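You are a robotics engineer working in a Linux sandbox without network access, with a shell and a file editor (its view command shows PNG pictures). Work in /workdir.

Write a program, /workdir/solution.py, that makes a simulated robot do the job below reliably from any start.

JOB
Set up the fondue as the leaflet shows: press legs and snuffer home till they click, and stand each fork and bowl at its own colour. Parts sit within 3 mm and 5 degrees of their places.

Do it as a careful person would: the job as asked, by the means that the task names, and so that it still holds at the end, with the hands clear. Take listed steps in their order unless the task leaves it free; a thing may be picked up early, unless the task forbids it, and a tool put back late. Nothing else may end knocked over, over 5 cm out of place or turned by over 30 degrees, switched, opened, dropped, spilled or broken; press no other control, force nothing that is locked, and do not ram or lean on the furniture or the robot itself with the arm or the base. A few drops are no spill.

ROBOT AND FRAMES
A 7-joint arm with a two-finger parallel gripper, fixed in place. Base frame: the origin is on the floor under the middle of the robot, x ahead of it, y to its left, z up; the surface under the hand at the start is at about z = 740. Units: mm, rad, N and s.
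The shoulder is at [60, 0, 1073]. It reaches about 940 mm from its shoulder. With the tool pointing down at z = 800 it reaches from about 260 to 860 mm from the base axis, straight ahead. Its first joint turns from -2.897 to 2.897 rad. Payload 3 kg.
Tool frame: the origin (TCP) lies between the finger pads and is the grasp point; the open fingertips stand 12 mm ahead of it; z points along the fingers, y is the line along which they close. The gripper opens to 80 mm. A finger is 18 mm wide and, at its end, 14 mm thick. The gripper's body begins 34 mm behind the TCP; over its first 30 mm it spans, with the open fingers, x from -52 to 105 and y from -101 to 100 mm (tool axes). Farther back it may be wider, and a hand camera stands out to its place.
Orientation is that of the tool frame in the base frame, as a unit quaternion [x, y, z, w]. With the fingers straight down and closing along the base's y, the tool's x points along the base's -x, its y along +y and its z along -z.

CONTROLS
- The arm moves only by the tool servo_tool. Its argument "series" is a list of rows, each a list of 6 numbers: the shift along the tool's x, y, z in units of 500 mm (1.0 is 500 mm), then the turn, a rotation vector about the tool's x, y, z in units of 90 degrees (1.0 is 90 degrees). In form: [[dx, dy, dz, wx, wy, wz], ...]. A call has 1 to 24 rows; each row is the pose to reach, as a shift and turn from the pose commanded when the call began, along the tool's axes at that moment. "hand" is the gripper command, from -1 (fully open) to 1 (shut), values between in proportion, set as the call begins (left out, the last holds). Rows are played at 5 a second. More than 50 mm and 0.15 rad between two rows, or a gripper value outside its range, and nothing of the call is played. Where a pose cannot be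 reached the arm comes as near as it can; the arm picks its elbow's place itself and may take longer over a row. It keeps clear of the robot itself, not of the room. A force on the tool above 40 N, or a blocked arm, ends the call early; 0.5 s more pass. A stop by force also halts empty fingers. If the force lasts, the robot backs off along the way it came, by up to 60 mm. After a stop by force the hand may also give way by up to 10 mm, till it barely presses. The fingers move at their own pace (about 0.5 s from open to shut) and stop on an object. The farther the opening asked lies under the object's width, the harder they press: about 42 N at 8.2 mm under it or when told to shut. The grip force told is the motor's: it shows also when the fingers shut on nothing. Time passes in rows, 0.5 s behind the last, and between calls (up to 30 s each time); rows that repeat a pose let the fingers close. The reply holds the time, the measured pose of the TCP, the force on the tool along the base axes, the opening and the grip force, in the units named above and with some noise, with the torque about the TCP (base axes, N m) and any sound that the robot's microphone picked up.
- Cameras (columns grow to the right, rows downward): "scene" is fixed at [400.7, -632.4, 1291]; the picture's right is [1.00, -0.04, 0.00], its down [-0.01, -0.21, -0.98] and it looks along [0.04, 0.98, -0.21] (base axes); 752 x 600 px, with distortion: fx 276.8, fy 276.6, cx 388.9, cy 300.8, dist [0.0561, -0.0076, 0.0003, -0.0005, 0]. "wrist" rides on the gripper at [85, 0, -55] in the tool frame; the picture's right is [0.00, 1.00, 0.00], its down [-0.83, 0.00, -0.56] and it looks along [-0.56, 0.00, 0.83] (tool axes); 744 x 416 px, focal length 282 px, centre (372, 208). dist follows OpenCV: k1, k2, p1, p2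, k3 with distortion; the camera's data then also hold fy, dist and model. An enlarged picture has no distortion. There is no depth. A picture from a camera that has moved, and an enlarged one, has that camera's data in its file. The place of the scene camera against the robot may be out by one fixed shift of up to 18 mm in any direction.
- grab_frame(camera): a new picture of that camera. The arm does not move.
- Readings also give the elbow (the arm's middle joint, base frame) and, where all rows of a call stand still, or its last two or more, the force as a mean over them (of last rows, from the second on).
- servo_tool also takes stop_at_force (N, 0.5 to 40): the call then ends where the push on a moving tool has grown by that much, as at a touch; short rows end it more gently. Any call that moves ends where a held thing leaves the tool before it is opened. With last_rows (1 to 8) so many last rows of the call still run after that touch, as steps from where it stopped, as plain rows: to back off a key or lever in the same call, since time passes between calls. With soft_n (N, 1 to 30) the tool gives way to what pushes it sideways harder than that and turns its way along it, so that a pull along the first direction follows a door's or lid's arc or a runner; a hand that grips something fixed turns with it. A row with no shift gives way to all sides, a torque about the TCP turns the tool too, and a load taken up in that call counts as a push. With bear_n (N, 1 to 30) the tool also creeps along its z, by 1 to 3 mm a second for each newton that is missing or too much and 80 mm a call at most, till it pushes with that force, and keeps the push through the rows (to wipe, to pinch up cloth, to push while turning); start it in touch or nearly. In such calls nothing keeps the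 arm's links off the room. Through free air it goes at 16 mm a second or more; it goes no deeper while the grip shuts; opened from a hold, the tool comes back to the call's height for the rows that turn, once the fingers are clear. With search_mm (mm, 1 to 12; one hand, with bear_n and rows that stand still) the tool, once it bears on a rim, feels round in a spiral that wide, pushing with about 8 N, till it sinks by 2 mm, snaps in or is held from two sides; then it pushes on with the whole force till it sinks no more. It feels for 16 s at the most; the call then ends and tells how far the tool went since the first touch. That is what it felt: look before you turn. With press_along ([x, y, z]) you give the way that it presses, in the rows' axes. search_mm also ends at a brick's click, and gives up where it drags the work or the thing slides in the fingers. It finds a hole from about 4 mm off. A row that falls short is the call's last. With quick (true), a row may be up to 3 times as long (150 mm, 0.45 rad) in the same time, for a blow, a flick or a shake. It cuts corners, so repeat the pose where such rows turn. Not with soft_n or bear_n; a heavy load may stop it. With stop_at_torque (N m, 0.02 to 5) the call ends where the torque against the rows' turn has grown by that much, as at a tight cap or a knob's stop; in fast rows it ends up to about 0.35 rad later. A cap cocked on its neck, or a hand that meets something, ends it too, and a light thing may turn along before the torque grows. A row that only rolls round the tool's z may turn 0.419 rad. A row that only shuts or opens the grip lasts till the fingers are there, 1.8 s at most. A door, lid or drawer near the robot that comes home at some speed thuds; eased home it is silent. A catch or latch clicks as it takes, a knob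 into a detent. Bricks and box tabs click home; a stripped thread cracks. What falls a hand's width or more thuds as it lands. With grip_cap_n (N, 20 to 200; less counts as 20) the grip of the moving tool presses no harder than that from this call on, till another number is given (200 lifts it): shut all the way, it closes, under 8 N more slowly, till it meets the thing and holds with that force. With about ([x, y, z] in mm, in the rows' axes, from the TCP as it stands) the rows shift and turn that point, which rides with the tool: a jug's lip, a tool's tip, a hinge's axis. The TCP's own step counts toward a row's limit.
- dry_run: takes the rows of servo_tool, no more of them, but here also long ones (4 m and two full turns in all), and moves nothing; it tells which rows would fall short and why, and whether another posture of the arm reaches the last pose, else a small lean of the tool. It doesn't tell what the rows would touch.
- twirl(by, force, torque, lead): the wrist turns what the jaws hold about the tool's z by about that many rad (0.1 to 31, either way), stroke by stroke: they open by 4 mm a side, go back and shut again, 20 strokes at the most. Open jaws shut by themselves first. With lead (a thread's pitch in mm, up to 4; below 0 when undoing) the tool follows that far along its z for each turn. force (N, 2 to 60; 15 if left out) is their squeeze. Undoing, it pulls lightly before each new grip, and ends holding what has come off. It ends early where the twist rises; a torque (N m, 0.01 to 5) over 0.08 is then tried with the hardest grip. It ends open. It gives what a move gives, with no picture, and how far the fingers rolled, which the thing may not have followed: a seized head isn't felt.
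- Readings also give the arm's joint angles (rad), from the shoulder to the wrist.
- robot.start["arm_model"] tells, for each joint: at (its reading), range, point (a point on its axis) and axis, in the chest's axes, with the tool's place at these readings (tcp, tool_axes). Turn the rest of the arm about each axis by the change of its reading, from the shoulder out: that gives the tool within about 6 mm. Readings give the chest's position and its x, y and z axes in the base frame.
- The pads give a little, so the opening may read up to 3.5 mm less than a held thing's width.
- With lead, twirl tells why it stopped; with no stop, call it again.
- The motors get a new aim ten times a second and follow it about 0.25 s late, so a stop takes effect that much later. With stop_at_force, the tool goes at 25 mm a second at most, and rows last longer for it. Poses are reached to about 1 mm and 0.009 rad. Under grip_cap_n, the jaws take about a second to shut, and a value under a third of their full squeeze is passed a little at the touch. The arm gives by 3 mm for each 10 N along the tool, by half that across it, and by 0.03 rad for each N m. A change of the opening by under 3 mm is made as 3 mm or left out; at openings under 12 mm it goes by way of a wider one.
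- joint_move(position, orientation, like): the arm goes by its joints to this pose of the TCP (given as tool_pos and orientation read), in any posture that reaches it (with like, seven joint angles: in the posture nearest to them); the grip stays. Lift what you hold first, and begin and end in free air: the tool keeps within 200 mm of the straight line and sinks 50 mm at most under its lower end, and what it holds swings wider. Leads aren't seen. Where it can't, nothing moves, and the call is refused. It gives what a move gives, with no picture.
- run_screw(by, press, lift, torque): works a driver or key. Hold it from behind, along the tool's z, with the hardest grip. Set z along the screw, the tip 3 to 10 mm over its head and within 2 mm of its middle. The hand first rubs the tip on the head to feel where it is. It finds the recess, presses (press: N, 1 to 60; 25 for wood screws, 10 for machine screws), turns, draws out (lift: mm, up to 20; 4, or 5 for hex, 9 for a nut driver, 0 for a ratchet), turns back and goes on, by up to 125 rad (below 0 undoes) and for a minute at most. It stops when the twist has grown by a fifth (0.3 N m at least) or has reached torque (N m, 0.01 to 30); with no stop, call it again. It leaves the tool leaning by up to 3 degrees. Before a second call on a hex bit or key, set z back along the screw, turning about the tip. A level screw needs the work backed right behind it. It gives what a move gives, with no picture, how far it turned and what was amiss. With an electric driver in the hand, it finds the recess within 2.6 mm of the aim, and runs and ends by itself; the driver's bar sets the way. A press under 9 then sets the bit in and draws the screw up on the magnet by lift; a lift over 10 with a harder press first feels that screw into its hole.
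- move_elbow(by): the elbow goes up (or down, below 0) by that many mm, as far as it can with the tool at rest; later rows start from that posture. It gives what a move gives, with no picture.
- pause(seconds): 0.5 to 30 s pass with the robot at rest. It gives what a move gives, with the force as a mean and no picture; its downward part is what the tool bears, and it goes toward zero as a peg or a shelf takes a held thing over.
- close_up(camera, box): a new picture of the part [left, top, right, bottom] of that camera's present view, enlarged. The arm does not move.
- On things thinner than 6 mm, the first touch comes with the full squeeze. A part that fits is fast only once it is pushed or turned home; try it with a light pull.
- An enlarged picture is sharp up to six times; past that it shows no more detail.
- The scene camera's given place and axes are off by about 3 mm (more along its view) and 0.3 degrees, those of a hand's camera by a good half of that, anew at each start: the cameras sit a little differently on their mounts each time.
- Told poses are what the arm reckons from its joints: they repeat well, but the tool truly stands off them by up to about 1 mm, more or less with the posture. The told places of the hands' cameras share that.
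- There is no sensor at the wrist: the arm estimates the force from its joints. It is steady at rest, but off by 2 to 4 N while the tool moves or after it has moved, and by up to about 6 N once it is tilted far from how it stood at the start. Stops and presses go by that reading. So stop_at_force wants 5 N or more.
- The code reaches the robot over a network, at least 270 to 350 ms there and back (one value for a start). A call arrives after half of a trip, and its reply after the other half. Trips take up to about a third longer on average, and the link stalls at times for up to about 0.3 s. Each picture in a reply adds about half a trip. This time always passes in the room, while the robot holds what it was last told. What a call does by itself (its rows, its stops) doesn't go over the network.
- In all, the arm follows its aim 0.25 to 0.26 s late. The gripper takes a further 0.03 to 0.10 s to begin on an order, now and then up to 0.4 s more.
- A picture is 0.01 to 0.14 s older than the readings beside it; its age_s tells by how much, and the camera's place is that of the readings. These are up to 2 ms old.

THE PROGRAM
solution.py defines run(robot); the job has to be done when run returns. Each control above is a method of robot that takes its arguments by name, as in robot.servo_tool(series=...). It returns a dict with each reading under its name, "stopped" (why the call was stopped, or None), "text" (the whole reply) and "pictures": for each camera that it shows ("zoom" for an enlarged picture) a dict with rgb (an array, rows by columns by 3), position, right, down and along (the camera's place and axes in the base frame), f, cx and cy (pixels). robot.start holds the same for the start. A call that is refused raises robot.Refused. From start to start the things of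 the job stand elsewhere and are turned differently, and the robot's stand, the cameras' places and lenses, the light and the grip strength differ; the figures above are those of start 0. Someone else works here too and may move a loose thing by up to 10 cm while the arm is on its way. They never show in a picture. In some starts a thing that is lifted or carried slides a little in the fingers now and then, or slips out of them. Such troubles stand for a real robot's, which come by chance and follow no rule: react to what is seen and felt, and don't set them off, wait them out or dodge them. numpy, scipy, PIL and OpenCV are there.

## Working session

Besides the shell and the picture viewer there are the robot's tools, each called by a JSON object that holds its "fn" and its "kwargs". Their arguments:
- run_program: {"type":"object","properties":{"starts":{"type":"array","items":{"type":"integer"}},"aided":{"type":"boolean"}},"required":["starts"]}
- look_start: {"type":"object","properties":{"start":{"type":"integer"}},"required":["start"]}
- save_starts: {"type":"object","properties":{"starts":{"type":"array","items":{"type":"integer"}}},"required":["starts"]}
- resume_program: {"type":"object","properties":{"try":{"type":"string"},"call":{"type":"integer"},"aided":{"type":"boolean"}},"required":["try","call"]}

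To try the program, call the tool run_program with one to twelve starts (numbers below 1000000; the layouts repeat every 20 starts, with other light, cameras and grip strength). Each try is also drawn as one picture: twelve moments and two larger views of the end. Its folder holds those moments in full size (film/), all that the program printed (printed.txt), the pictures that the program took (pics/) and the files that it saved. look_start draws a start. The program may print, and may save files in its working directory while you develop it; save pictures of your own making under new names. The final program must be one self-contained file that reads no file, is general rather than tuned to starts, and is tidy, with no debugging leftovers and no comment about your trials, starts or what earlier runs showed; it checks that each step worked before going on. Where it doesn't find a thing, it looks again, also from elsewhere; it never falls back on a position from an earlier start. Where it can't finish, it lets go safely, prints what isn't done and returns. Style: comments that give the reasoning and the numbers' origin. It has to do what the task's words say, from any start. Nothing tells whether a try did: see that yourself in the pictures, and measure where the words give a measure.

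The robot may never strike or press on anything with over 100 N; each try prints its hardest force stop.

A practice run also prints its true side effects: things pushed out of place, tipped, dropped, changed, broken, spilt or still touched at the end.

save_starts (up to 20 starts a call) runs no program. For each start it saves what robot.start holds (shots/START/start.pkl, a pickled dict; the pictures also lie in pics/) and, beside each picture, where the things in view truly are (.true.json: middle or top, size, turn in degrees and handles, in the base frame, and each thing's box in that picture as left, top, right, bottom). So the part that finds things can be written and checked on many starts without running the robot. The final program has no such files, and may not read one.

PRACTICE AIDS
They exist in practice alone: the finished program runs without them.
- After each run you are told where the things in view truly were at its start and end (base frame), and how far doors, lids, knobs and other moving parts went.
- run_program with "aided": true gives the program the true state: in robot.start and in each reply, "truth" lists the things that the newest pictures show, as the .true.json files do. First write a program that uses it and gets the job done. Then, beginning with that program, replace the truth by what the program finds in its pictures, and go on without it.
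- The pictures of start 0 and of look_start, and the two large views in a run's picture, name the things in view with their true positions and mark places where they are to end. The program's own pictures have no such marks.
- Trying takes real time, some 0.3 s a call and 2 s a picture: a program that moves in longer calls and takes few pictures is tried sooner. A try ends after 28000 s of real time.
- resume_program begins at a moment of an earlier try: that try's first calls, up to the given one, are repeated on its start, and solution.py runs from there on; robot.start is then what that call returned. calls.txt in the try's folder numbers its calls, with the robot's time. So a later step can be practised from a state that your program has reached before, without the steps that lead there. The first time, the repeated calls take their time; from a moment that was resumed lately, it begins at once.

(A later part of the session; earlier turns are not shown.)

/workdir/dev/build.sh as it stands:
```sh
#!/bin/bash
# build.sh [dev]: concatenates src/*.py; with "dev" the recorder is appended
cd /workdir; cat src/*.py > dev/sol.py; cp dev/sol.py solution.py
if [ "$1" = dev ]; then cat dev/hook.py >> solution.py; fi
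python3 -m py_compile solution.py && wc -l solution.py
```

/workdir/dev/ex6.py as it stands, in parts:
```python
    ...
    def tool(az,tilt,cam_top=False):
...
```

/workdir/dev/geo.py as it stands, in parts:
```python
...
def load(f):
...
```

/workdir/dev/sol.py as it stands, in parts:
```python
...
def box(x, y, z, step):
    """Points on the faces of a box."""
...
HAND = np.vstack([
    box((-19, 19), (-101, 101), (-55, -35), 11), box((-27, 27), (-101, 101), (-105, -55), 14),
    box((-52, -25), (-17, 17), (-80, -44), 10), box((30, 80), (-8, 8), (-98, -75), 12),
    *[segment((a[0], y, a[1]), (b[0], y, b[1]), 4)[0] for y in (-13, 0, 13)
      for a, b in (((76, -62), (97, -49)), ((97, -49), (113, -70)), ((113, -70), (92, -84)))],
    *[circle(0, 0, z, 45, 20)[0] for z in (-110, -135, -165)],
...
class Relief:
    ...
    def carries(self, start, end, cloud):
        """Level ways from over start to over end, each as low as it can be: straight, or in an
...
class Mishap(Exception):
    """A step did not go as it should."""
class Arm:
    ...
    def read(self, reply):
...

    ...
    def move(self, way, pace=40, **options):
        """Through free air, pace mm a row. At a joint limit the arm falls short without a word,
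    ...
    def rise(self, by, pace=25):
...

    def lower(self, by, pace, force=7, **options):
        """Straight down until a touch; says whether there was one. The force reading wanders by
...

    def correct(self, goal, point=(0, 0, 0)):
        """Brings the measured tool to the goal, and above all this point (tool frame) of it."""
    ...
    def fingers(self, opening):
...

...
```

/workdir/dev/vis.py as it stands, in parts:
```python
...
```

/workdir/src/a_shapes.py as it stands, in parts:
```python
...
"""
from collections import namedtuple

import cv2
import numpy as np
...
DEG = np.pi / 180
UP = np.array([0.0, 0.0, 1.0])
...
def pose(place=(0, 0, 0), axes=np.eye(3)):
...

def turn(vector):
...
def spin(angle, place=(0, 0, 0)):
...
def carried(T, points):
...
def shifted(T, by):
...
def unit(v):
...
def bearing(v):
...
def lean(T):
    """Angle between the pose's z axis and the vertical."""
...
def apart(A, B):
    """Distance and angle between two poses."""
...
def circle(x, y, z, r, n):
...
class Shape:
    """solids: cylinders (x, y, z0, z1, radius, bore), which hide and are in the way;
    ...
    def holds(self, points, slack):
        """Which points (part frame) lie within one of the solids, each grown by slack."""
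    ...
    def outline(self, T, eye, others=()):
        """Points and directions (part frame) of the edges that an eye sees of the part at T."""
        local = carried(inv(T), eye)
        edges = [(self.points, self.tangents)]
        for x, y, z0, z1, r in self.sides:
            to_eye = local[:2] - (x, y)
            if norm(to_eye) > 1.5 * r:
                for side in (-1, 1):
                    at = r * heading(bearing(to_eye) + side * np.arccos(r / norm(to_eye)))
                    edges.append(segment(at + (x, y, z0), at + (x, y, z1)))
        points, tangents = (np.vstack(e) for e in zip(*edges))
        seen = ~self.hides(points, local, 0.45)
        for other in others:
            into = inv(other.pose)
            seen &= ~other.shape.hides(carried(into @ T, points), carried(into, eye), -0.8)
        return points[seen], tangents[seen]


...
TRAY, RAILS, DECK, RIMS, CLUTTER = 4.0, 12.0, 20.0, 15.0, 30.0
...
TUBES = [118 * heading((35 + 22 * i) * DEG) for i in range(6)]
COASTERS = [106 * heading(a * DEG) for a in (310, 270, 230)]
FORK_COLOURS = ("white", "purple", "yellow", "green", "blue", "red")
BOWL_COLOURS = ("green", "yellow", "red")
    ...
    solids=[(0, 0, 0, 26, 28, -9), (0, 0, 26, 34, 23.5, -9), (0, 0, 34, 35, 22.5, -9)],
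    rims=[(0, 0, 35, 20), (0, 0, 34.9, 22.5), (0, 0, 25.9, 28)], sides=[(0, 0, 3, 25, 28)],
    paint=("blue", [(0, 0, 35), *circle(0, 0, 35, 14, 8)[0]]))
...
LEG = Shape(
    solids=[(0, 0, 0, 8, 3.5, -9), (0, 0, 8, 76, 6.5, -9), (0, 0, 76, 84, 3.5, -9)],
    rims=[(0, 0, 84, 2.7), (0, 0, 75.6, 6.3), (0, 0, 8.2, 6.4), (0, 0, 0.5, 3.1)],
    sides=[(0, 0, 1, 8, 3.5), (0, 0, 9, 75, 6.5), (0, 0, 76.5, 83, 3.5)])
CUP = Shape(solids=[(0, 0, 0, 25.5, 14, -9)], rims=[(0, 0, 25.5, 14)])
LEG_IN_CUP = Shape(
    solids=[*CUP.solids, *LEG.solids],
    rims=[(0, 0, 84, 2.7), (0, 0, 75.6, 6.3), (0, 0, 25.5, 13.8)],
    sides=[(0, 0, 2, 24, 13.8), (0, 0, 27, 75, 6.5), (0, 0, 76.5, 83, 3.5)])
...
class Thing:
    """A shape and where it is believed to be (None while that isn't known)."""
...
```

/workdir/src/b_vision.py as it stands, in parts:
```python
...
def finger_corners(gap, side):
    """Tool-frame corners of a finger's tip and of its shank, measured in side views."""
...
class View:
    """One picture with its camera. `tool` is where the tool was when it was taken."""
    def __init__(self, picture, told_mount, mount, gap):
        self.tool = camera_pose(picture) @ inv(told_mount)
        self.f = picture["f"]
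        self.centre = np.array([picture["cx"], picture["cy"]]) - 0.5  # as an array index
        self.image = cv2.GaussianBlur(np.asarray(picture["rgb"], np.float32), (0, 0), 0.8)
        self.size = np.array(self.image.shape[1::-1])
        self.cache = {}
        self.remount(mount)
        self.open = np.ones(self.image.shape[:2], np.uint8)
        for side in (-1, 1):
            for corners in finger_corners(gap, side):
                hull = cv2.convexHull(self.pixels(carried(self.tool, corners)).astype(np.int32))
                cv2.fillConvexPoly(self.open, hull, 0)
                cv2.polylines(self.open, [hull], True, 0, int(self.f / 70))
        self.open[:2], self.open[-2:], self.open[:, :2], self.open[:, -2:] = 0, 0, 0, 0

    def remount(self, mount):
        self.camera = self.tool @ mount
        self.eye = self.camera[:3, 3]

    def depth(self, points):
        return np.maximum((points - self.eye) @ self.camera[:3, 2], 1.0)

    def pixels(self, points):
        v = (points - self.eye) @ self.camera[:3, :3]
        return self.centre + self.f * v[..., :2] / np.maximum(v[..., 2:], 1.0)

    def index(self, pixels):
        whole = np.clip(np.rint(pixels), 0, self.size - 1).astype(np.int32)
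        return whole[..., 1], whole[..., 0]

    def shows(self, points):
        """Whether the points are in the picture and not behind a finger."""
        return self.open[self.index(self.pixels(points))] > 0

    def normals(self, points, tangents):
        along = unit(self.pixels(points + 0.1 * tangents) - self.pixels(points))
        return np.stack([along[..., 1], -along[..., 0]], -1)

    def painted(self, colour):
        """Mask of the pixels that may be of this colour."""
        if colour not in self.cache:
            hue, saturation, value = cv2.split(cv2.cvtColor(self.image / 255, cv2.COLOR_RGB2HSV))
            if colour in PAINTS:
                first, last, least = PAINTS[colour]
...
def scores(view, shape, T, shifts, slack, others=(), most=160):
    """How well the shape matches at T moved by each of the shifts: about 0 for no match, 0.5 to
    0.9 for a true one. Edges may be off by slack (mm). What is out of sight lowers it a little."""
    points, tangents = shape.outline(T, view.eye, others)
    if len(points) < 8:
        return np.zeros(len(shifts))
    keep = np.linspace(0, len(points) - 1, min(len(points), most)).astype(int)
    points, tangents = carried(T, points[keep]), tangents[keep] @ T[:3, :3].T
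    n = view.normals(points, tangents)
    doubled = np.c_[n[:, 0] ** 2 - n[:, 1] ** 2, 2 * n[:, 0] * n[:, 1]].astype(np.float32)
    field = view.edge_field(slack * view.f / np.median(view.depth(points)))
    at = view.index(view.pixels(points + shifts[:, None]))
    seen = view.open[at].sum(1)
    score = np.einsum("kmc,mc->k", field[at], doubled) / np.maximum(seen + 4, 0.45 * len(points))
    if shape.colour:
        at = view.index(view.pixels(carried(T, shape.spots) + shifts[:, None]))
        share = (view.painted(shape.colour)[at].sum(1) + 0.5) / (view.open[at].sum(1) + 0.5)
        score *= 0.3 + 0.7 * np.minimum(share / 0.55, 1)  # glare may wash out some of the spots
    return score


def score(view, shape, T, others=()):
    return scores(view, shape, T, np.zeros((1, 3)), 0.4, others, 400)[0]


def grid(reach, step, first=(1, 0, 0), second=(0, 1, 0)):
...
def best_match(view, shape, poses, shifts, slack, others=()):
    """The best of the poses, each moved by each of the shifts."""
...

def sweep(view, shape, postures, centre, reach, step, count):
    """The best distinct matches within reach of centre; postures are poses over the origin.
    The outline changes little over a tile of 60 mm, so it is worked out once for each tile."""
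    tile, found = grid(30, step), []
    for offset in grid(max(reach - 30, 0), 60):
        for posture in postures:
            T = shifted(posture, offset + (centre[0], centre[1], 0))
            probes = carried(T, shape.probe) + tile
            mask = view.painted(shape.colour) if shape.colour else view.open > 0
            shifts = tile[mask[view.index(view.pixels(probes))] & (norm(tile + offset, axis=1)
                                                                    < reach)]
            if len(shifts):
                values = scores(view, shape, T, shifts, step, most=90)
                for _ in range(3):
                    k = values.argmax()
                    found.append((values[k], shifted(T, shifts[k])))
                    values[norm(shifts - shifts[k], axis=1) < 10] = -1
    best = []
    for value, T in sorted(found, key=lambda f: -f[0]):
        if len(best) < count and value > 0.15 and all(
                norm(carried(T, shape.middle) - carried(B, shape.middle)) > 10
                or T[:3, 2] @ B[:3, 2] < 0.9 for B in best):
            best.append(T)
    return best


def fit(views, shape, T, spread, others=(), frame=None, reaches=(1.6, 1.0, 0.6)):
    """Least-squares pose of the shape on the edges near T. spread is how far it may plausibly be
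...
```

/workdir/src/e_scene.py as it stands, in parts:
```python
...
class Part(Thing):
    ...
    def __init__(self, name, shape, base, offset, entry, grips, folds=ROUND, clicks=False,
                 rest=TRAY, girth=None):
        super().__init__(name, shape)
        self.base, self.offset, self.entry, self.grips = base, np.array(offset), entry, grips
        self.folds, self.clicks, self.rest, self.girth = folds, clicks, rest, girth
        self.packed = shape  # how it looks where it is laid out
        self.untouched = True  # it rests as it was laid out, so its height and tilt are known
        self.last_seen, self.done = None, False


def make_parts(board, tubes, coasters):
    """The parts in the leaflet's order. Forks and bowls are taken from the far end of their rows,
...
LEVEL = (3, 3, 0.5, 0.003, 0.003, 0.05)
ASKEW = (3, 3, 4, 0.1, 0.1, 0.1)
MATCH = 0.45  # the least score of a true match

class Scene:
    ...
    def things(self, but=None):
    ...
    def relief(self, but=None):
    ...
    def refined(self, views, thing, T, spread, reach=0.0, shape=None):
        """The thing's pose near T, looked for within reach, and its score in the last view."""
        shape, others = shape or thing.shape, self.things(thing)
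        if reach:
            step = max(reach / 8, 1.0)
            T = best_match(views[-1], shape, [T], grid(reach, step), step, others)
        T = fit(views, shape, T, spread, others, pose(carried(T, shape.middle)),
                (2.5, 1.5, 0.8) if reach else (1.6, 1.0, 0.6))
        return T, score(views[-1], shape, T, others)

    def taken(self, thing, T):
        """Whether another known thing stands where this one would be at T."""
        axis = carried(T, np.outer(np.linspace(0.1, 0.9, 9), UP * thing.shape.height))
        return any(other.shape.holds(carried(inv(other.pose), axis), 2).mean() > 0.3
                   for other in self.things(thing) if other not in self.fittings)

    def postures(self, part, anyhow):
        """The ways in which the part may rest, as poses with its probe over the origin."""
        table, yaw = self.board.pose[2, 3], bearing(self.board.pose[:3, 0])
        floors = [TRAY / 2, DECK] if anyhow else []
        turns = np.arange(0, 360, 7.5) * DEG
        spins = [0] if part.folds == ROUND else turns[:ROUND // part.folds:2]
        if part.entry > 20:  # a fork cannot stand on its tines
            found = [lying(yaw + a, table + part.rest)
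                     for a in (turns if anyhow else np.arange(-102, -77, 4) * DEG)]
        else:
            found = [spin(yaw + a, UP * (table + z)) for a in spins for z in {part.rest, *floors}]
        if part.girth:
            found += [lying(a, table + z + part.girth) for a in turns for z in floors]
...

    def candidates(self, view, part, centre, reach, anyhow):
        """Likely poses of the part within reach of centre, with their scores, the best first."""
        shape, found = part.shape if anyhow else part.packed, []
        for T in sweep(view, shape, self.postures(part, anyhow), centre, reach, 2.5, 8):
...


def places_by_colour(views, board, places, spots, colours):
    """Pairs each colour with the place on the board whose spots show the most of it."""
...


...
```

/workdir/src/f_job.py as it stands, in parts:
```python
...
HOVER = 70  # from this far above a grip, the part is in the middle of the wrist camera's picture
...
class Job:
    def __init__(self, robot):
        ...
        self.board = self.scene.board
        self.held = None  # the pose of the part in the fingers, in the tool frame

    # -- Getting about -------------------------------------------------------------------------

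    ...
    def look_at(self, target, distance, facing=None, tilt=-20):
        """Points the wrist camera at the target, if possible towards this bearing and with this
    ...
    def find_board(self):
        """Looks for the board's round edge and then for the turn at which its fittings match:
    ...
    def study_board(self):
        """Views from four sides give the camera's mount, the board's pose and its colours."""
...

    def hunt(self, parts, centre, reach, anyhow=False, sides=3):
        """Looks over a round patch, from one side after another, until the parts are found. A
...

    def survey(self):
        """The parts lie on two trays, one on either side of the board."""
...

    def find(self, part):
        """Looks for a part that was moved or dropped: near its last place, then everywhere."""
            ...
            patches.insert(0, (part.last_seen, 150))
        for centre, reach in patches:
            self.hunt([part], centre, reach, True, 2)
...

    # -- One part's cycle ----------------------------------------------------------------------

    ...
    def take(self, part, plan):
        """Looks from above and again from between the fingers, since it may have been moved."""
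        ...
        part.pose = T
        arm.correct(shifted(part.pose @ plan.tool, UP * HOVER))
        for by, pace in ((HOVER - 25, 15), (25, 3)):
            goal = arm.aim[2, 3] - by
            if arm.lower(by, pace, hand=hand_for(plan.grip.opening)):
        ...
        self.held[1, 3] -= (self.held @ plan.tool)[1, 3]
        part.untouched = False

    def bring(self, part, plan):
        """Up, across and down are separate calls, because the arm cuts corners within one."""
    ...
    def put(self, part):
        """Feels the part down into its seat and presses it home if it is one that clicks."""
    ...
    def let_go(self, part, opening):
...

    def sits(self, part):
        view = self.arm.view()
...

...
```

View /workdir/pics/a.png

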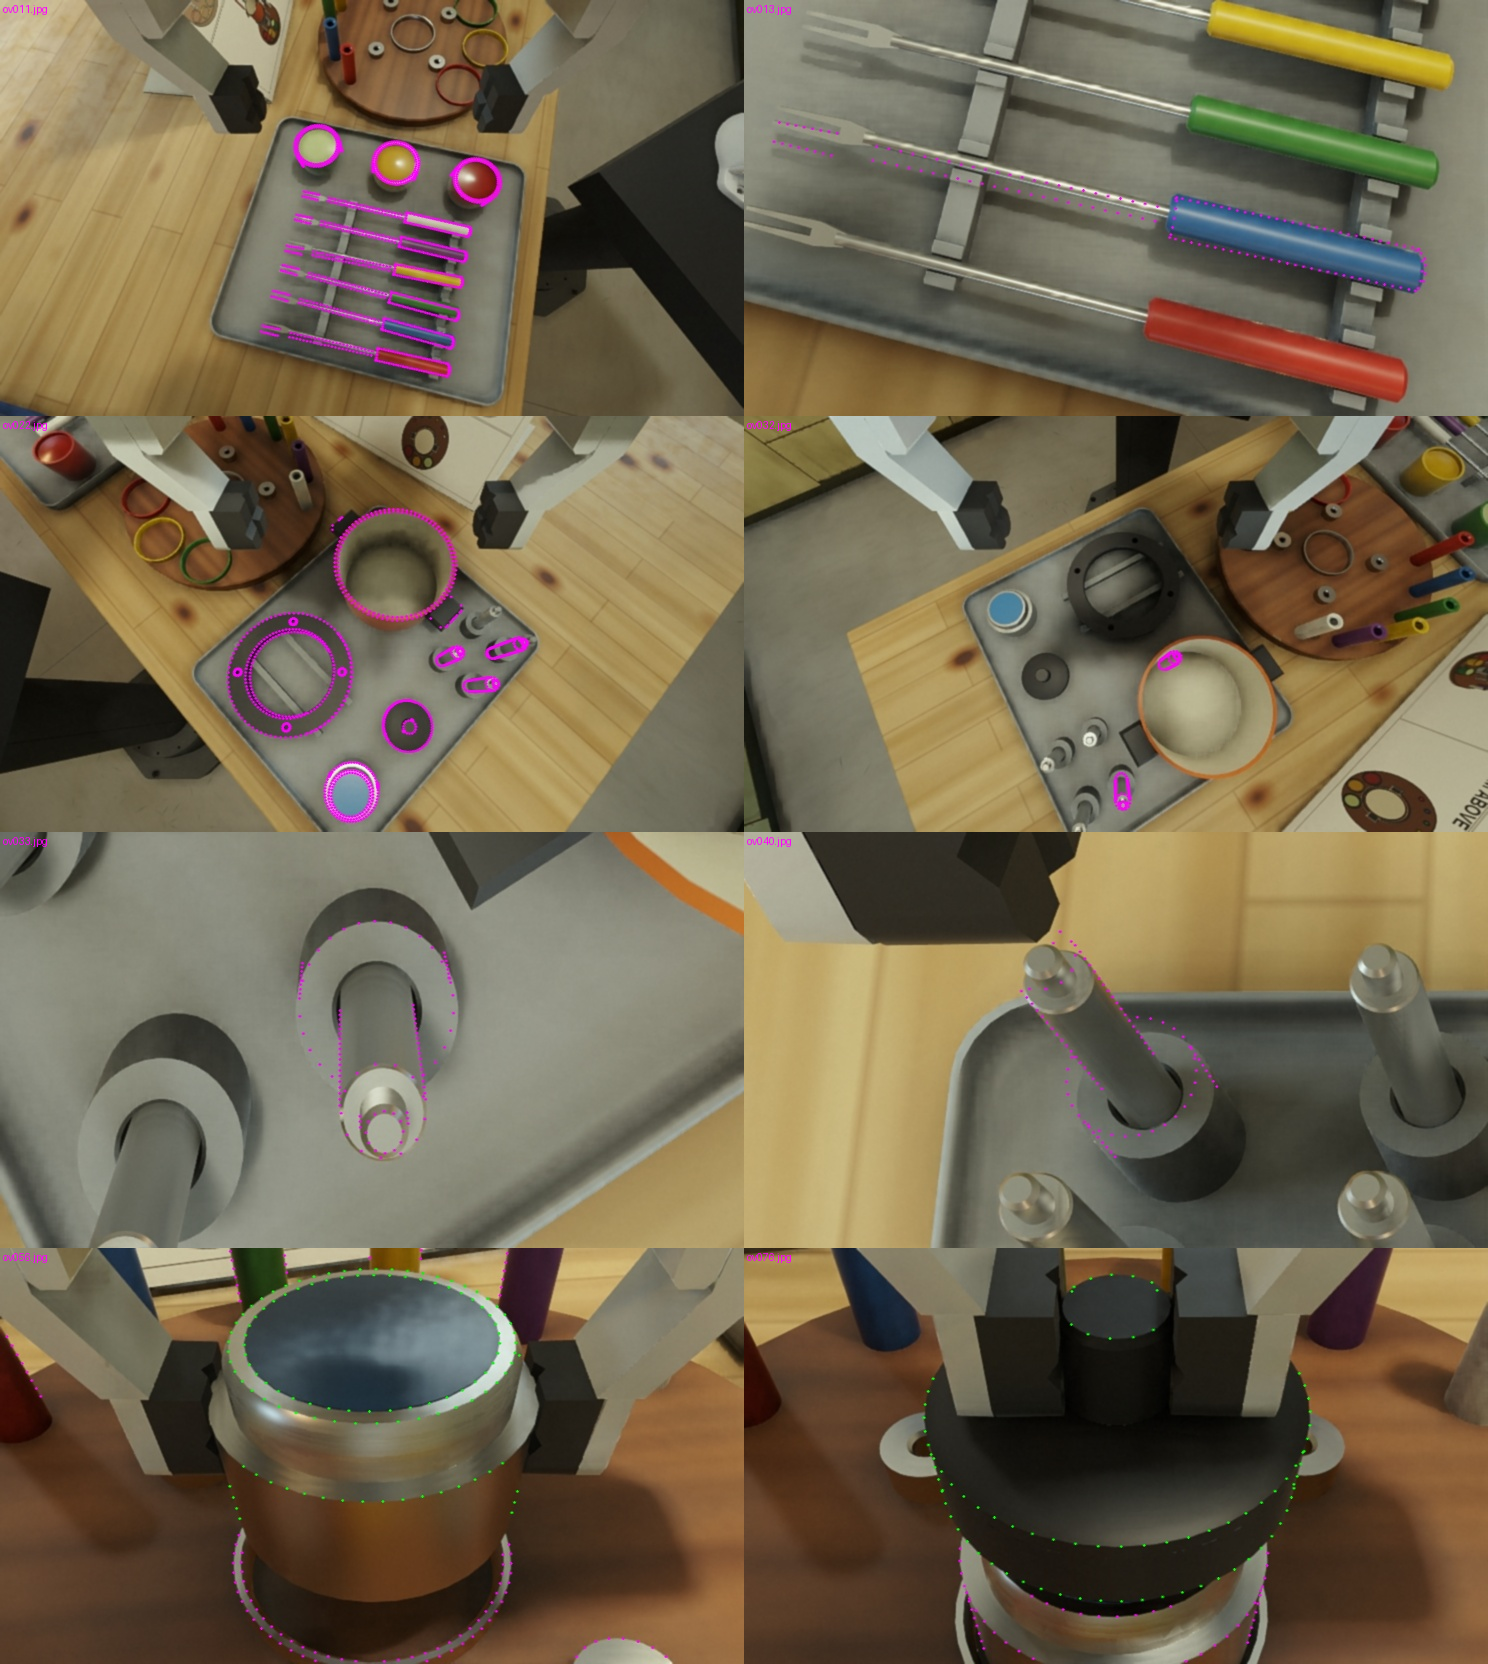

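```bash
cd /workdir && python3 - <<'E'
p='src/a_shapes.py'; s=open(p).read()
s=s.replace("rims=[(0, 0, 84, 2.7), (0, 0, 75.6, 6.3), (0, 0, 25.5, 13.8)],","rims=[(0, 0, 84, 2.5), (0, 0, 75.6, 6.3), (0, 0, 25.5, 13.8), (0, 0, 25.5, 7.6), (0, 0, 0, 14)],")
s=s.replace("CUP = Shape(solids=[(0, 0, 0, 25.5, 14, -9)]","CUP = Shape(solids=[(0, 0, 0, 25.5, 14, 7)]")
s=s.replace("rims=[(0, 0, 35, 20), (0, 0, 34.9, 22.5), (0, 0, 25.9, 28)], sides=[(0, 0, 3, 25, 28)],","rims=[(0, 0, 35, 20), (0, 0, 34.9, 22.5), (0, 0, 25.9, 28), (0, 0, 0.3, 27.8)],\n    sides=[(0, 0, 3, 25, 28)],")
open(p,'w').write(s)

p='src/b_vision.py'; s=open(p).read()
s=s.replace('''        for side in (-1, 1):
            for corners in finger_corners(gap, side):
                hull = cv2.convexHull(self.pixels(carried(self.tool, corners)).astype(np.int32))
                cv2.fillConvexPoly(self.open, hull, 0)
                cv2.polylines(self.open, [hull], True, 0, int(self.f / 70))
        self.open[:2], self.open[-2:], self.open[:, :2], self.open[:, -2:] = 0, 0, 0, 0
''','''        self.open[:2], self.open[-2:], self.open[:, :2], self.open[:, -2:] = 0, 0, 0, 0
        for side in (-1, 1):
            for corners in finger_corners(gap, side):
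                self.cover(carried(self.tool, corners))

    def cover(self, corners):
        """Takes a convex body, with a narrow border, out of the part of the picture that counts."""
        if self.depth(corners).min() > 10:
            hull = cv2.convexHull(self.pixels(corners).astype(np.int32))
            cv2.fillConvexPoly(self.open, hull, 0)
            cv2.polylines(self.open, [hull], True, 0, int(self.f / 70))

    def without(self, things):
        """The view with these things covered, so that they can't be taken for something else.
        The board's top stays, since a part may lie on it."""
        view = copy(self)
        view.open, view.cache = self.open.copy(), {}
        for thing in things:
            for chunk in thing.shape.chunks:
                if np.ptp(chunk[:, 0]) < 200:
                    view.cover(carried(thing.pose, chunk))
        return view

    def overlapping(self, things, points):
        """Those of the things that share some of the picture with the points."""
        at = self.pixels(points)
        boxes = [self.pixels(thing.hull) for thing in things]
        return [thing for thing, box in zip(things, boxes)
                if (box.min(0) < at.max(0) + 20).all() and (box.max(0) > at.min(0) - 20).all()]
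''')
s=s.replace('''    score = np.einsum("kmc,mc->k", field[at], doubled) / np.maximum(seen + 4, 0.45 * len(points))
''','''    score = (np.einsum("kmc,mc->k", field[at], doubled)
             / np.maximum(seen + 4, 0.45 * min(len(points), 160)))
''')
s=s.replace("0.4, others, 400)[0]","0.4, others, 2000)[0]")
s=s.replace('''def sweep(view''','''def match_near(view, shape, T, reach, spread, others):
    """The best match within reach of T, turned about each of the base's axes in turn by up to
    twice the spread. It keeps a fit from settling on a shadow or a highlight."""
    step, pivot = max(reach / 8, 0.8), pose(carried(T, shape.probe))
    for k in [k for k in (2, 0, 1) if spread[3 + k] > 0.01] or [2]:
        axis, local = np.eye(3)[k], inv(pivot) @ T
        farthest = norm(np.cross(carried(local, shape.hull), axis), axis=1).max()
        n = int(min(2 * spread[3 + k] * farthest / (1.5 * step), 12))
        T = best_match(view, shape, [pivot @ pose(axes=turn(axis * a)) @ local for a in
                                     np.arange(-n, n + 1) * 2 * spread[3 + k] / max(n, 1)],
                       grid(reach, step), step, others)
        pivot = pose(carried(T, shape.probe))
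    return T


def sweep(view''')
open(p,'w').write(s)
p='src/a_shapes.py'; s=open(p).read()
s=s.replace("from collections import namedtuple\n","from collections import namedtuple\nfrom copy import copy\n")
open(p,'w').write(s)

p='src/e_scene.py'; s=open(p).read()
old=s[s.index("        shape, others = shape or thing.shape"):s.index("    def taken(")]
new='''        shape = shape or thing.shape
        others = [other for other in self.things(thing)
                  if not (shape is LEG_IN_CUP and other.shape is CUP)
                  and any(view.overlapping([other], carried(T, shape.hull)) for view in views)]
        if reach:
            T = match_near(views[-1], shape, T, reach, spread, others)
        T = fit(views, shape, T, spread, others, pose(carried(T, shape.probe)))
        return T, score(views[-1], shape, T, others)

'''
s=s.replace(old,new)
old=s[s.index("    def taken("):s.index("    def postures(")]
new='''    def ruled_out(self, part, T):
        """Whether the part can't be at T: something else is there, or a look has disproved it."""
        axis = carried(T, np.outer(np.linspace(0.1, 0.9, 9), UP * part.shape.height))
        return (any(other.shape.holds(carried(inv(other.pose), axis), 2).mean() > 0.3
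                    for other in self.things(part) if other.shape is not CUP)
                or any(norm(axis[4] - place) < 12 for place in part.disproved))

'''
s=s.replace(old,new)
s=s.replace("self.last_seen, self.done = None, False","self.last_seen, self.disproved, self.done = None, [], False")
old=s[s.index("        shape, found = part.shape if anyhow"):s.index("def places_by_colour")]
new='''        shape, view = part.shape if anyhow else part.packed, view.without(self.things(part))
        found = [self.refined([view], part, T, ASKEW if anyhow else LEVEL, 6, shape)
                 for T in sweep(view, shape, self.postures(part, anyhow), centre, reach,
                                3.3 if anyhow else 2.5, 6)]
        return sorted((f for f in found if not self.ruled_out(part, f[0])), key=lambda f: -f[1])


'''
s=s.replace(old,new)
open(p,'w').write(s)

p='src/f_job.py'; s=open(p).read()
old=s[s.index("    def hunt("):s.index("    def survey(")]
new='''    def pick_out(self, view, parts, centre, reach, anyhow, least):
        """Notes those of the parts that match better than least in the view. Gives the places of
        the doubtful matches, the best first."""
        doubts = []
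        for part in parts:
            if part.pose is None:
                found = self.scene.candidates(view, part, centre, reach, anyhow)
                if found and found[0][1] > least:
                    part.pose, part.untouched, part.view = found[0][0], not anyhow, view
                    if part.untouched and part.packed is LEG_IN_CUP:
                        self.scene.fittings.append(Thing("cup", CUP, part.pose))
                else:
                    doubts += [(value, carried(T, part.shape.hull)) for T, value in found]
        return [hull for value, hull in sorted(doubts, key=lambda d: -d[0]) if value > 0.5 * MATCH]

    def hunt(self, parts, centre, reach, anyhow=False, sides=3):
        """Looks over a round patch, from one side after another, until the parts are found. The
        surroundings of doubtful matches are enlarged and searched again."""
        centre, facing = np.r_[centre[:2], self.board.pose[2, 3] + CLUTTER], None
        for _ in range(sides):
            if all(part.pose is not None for part in parts):
                break
            self.look_at(centre, 1.5 * reach, facing)
            facing, enlarged = bearing(-self.arm.tool[:3, 0]) + 120 * DEG, []
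            for hull in self.pick_out(self.arm.view(), parts, centre, reach, anyhow, SURE):
                middle = hull.mean(0)
                if (len(enlarged) < 3 and any(part.pose is None for part in parts)
                        and all(norm(middle - other) > 45 for other in enlarged)):
                    enlarged.append(middle)
                    view = self.arm.view(np.vstack([hull, circle(*middle, 70, 8)[0]]))
                    self.pick_out(view, parts, middle, 90, anyhow, 1.1 * MATCH)

'''
s=s.replace(old,new)
old=s[s.index("        for centre, reach in patches:"):s.index("    # -- One part's cycle")]
new='''        part.disproved = []
        for centre, reach in patches:
            for _ in range(3):
                self.hunt([part], centre, reach, True, 2)
                if part.pose is None:
                    break
                if self.confirm(part):
                    return
                part.disproved.append(part.middle)
                part.pose = None
        raise Mishap("it is nowhere to be seen")

    def confirm(self, part):
        """A second view, across the first, gives the part's height and tilt, or disproves it."""
        first = part.view
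        self.look_at(part.middle, 190, bearing(first.camera[:3, 2]) + 90 * DEG, -8)
        second = self.arm.view(np.vstack([part.hull - 20 * UP, part.hull + 20 * UP]))
        ray = unit(part.middle - first.eye)
        T = best_match(second, part.shape, [part.pose], np.outer(np.arange(-24, 25, 1.5), ray), 1.5)
        T = self.scene.refined([second], part, T, ASKEW, 4)[0]
        part.pose, value = self.scene.refined([first, second], part, T, ASKEW)
        return value > MATCH

'''
s=s.replace(old,new)
s=s.replace("        self.held = None  # the pose of the part in the fingers, in the tool frame\n","        self.held = None  # the pose of the part in the fingers, in the tool frame\n        self.origin, self.opening = None, 80  # where the tool took it, and how wide it was open\n")
s=s.replace('''        arm.correct(shifted(part.pose @ plan.tool, UP * HOVER))
''','''        arm.correct(shifted(part.pose @ plan.tool, UP * HOVER))
        self.opening = plan.grip.opening
''')
s=s.replace("        part.untouched = False\n\n    def bring","        self.origin, part.untouched = arm.aim, False\n\n    def bring")
old=s[s.index("    def sits("):]
new='''    def is_home(self, part):
        """Within the task's 3 mm and 5 degrees, less what a measurement may be off."""
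        distance, angle = apart(part.pose, self.scene.seat(part, part.pose))
        return distance < 2.7 and angle < 4.5 * DEG

    def sits(self, part):
        seat = self.scene.seat(part, part.pose)
        part.view = self.arm.view()
        T, value = self.scene.refined([part.view], part, seat, (2, 2, 0.7, 0.02, 0.02, 0.03), 3)
        if value > 0.7 * MATCH:
            part.pose = T
        return value > 0.7 * MATCH and self.is_home(part)

    def recover(self, part):
        """Leaves the hand empty and clear. A part that is still held goes back where it was."""
        arm = self.arm
        if self.held is not None and arm.gap > 0.8:
            cloud = np.vstack([HAND, carried(self.held, part.shape.hull)])
            way = self.scene.relief(part).carries(arm.aim, self.origin, cloud)[0][1]
            with suppress(Mishap):
                arm.move(way[:1], 15)
                arm.move(way[1:], 30)
            with suppress(Mishap):
                arm.lower(arm.aim[2, 3] - self.origin[2, 3] + 15, 4)
        if self.held is not None:
            part.pose, self.held = arm.tool @ self.held, None
        if part.pose is not None:
            part.last_seen, part.pose = carried(part.pose, part.shape.probe), None
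        with suppress(Mishap):
            arm.fingers(max(self.opening, arm.gap))
            arm.rise(max(self.board.pose[2, 3] + 160 - arm.aim[2, 3], 20), 15)
            arm.fingers(80)

    def install(self, part):
        for _ in range(3):
            try:
                if part.pose is None:
                    self.find(part)
                    if not part.clicks and self.is_home(part):
                        return True
                plan = self.plan(part)
                self.take(part, plan)
                self.bring(part, plan)
                self.put(part)
                self.let_go(part, plan.grip.width + 8)
                if self.sits(part) or part.clicks:
                    return True
                raise Mishap("it does not sit right")
            except (Mishap, self.arm.robot.Refused) as mishap:
                print(f"{part.name}: {mishap}")
                self.recover(part)
        return False


def run(robot):
    job = Job(robot)
    job.find_board()
    job.study_board()
    job.survey()
    for part in job.scene.parts:
        part.done = job.install(part)
        if not part.done:
            break
'''
s=s.replace(old,new)
open(p,'w').write(s)
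p='src/a_shapes.py'; s=open(p).read()
s=s.replace("from copy import copy\n","from contextlib import suppress\nfrom copy import copy\n")
open(p,'w').write(s)
p='src/e_scene.py'; s=open(p).read()
s=s.replace("MATCH = 0.45  # the least score of a true match","MATCH, SURE = 0.45, 0.66  # the least score of a true match, and one that no false match reaches")
s=s.replace("self.last_seen, self.disproved, self.done = None, [], False","self.last_seen, self.view, self.disproved, self.done = None, None, [], False")
open(p,'w').write(s)
E
dev/build.sh dev
cat > dev/rp.py <<'E'
"""offline access to a run's log"""
from vis import *
import pickle,time
np.set_printoptions(precision=2,suppress=True,linewidth=200)
class Run:
    def __init__(s,name):
        s.dir=glob.glob('/workdir/runs/%03d_*'%name)[0] if isinstance(name,int) else name
        s.log=pickle.load(open(s.dir+'/log.pkl','rb'))
        class R: start=s.full(0)
        s.job=Job(R()); s.told=s.job.arm.told_mount
        import re
        m=re.search(r'BOARD \[(.*?)\] (\S+) mount \[(.*?)\] \[(.*?)\]',open(s.dir+'/printed.txt').read())
        f=lambda x:np.array(x.split(),float)
        s.B=spin(float(m[2])*DEG,f(m[1])); s.iB=inv(s.B); s.mount=s.told@pose(f(m[3]),turn(f(m[4])))
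        s.job.board.pose=s.B; s.job.arm.mount=s.mount; s.scene=s.job.scene
        s.scene.parts=s.P=make_parts(s.job.board,list(zip(FORK_COLOURS,TUBES)),list(zip(BOWL_COLOURS,COASTERS)))
    def full(s,n):
        d=dict(s.log[n][2]); d['pictures']={k:dict(v,rgb=cv2.imdecode(v['rgb'],1)) for k,v in d.get('pictures',{}).items()}; return d
    def view(s,n):
        d=s.full(n); gap=[x[2]['finger_gap'] for x in s.log[:n+1] if 'finger_gap' in x[2]][-1]
        return View(d['pictures'].get('zoom') or d['pictures']['wrist'],s.told,s.mount,gap)
    def b(s,T):
        L=s.iB@T; return '(%.1f %.1f %.1f lean %.1f yaw %.1f)'%(*L[:3,3],lean(L)/DEG,bearing(L[:3,0])/DEG)
E
cd dev; cat > v1.py <<'E'
from rp import *
r=Run(11)
for n,parts,c in ((11,r.P[8:][::-1],-310),(22,r.P[:8][::-1],310),(32,r.P[2:6],310),(39,r.P[2:6],310)):
    v=r.view(n)
    for p in parts:
        if p.shape is LEG: p.pose=None
    for p in parts:
        t=time.time(); f=r.scene.candidates(v,p,carried(r.B,(c,-20,0)),220,False)
        print(n,p.name,'%.1fs'%(time.time()-t),' | '.join('%s %.2f'%(r.b(T),s) for T,s in f[:3]))
        if f: p.pose=f[0][0]
E
python3 v1.py
```

```text
1525 solution.py
11 red bowl 0.2s (-208.1 -122.9 3.9 lean 0.0 yaw -2.9) 0.85 | (-211.0 -119.5 4.3 lean 0.1 yaw -2.9) 0.68 | (-233.1 -113.1 3.9 lean 0.3 yaw 2.7) 0.22
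11 yellow bowl 0.2s (-210.8 -23.2 4.0 lean 0.0 yaw 0.0) 0.76 | (-210.8 -23.1 4.0 lean 0.0 yaw -5.7) 0.68 | (-469.6 -62.6 4.3 lean 0.1 yaw -3.0) 0.33
11 green bowl 0.2s (-213.3 76.8 4.0 lean 0.1 yaw 5.7) 0.80 | (-216.0 74.4 4.0 lean 0.1 yaw -5.1) 0.76 | (-208.1 80.3 4.3 lean 0.1 yaw 5.8) 0.46
11 red fork 0.6s (-430.1 76.4 24.0 lean 90.0 yaw 1.7) 0.81 | (-430.0 76.5 24.1 lean 89.9 yaw 1.7) 0.80 | (-430.3 81.6 23.9 lean 90.0 yaw 1.7) 0.65
11 blue fork 0.6s (-398.8 77.7 23.9 lean 90.0 yaw 1.6) 0.70 | (-398.8 77.3 24.0 lean 90.0 yaw 1.6) 0.70 | (-398.8 76.6 23.8 lean 90.0 yaw 1.6) 0.67
11 green fork 0.6s (-367.6 77.8 24.0 lean 90.0 yaw 1.6) 0.77 | (-367.1 65.7 23.8 lean 90.0 yaw 1.6) 0.63 | (-368.1 89.8 23.8 lean 90.0 yaw 1.7) 0.54
11 yellow fork 0.8s (-336.6 79.2 24.0 lean 90.0 yaw 1.6) 0.81 | (-447.3 -24.3 23.8 lean 90.0 yaw -1.4) 0.59 | (-452.7 14.4 24.0 lean 90.0 yaw 0.7) 0.56
11 purple fork 0.6s (-305.4 79.1 23.9 lean 90.0 yaw 1.6) 0.71 | (-305.0 71.2 23.8 lean 90.0 yaw 1.6) 0.61 | (-305.6 84.5 23.9 lean 90.0 yaw 1.8) 0.56
11 white fork 1.0s (-274.4 80.4 23.9 lean 90.0 yaw 1.5) 0.81 | (-174.6 104.9 23.8 lean 90.0 yaw -3.3) 0.64 | (-453.6 53.1 24.1 lean 90.0 yaw 2.6) 0.53
22 pot 2.1s (259.9 67.0 3.7 lean 0.1 yaw 2.0) 0.87 | (271.6 -96.7 3.1 lean 0.2 yaw 66.2) 0.37 | (262.2 -90.2 3.2 lean 0.2 yaw 87.0) 0.35
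22 ring 0.9s (253.0 -100.4 11.6 lean 0.0 yaw -0.0) 0.76 | (253.0 -100.4 11.6 lean 0.0 yaw -0.1) 0.76 | (253.8 -123.3 12.5 lean 0.2 yaw 54.9) 0.24
22 leg 4 0.3s (416.6 98.8 4.2 lean 0.1 yaw -5.7) 0.59 | (372.6 98.9 4.3 lean 0.1 yaw -5.7) 0.58 | (416.6 38.9 4.3 lean 0.2 yaw 0.0) 0.53
22 leg 3 0.3s (372.6 98.9 4.3 lean 0.1 yaw -5.7) 0.58 | (416.6 38.9 4.3 lean 0.2 yaw 0.0) 0.53 | (373.0 38.8 4.2 lean 0.2 yaw -0.0) 0.51
22 leg 2 0.3s (416.6 38.9 4.3 lean 0.2 yaw 0.0) 0.53 | (373.0 38.8 4.2 lean 0.2 yaw -0.0) 0.51 | (462.3 -115.1 3.8 lean 0.1 yaw 13.0) 0.37
22 leg 1 0.3s (373.0 38.8 4.2 lean 0.2 yaw -0.0) 0.51 | (462.3 -115.1 3.8 lean 0.1 yaw 13.0) 0.37 | (272.8 -57.9 3.9 lean 0.5 yaw -0.0) 0.33
22 snuffer 0.2s (394.6 -45.7 3.7 lean 0.0 yaw 6.0) 0.90 | (197.6 -161.5 4.2 lean 0.1 yaw -2.9) 0.31 | (315.4 129.3 4.4 lean 0.2 yaw 0.0) 0.31
22 burner 0.2s (394.7 -135.5 3.7 lean 0.1 yaw -2.8) 0.93 | (394.7 -135.5 3.7 lean 0.1 yaw 0.1) 0.91 | (396.0 -137.1 4.5 lean 0.0 yaw -5.6) 0.77
32 leg 1 0.3s (373.0 39.0 4.1 lean 0.2 yaw 5.7) 0.58 | (417.0 99.0 4.4 lean 0.1 yaw 5.7) 0.54 | (373.3 98.9 4.0 lean 0.1 yaw 0.0) 0.50
32 leg 2 0.3s (417.0 99.0 4.4 lean 0.1 yaw 5.7) 0.54 | (373.3 98.9 4.0 lean 0.1 yaw 0.0) 0.50 | (417.0 39.0 4.3 lean 0.2 yaw 5.7) 0.47
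32 leg 3 0.3s (373.3 98.9 4.0 lean 0.1 yaw 0.0) 0.50 | (417.0 39.0 4.3 lean 0.2 yaw 5.7) 0.47 | (370.4 93.8 3.9 lean 0.3 yaw -5.7) 0.34
32 leg 4 0.3s (417.0 39.0 4.3 lean 0.2 yaw 5.7) 0.47 | (227.8 40.6 3.8 lean 0.3 yaw 5.7) 0.31 | (107.2 84.0 3.8 lean 0.1 yaw -5.7) 0.27
39 leg 1 0.3s (372.7 39.0 4.5 lean 0.0 yaw -5.8) 0.49 | (417.0 99.2 4.1 lean 0.1 yaw 0.0) 0.47 | (427.4 106.9 4.0 lean 0.1 yaw 5.7) 0.39
39 leg 2 0.3s (417.0 99.2 4.1 lean 0.1 yaw 0.0) 0.47 | (427.4 106.9 4.0 lean 0.1 yaw 5.7) 0.39 | (143.1 -52.6 4.2 lean 0.3 yaw -0.0) 0.38
39 leg 3 0.3s (143.1 -52.6 4.2 lean 0.3 yaw -0.0) 0.38 | (416.6 39.2 4.4 lean 0.1 yaw -5.8) 0.37 | (144.6 -82.0 4.0 lean 0.2 yaw -0.1) 0.24
39 leg 4 0.3s (416.6 39.2 4.4 lean 0.1 yaw -5.8) 0.37 | (372.9 99.2 4.3 lean 0.1 yaw -0.0) 0.35 | (149.7 -67.5 3.7 lean 0.2 yaw 5.7) 0.27
```

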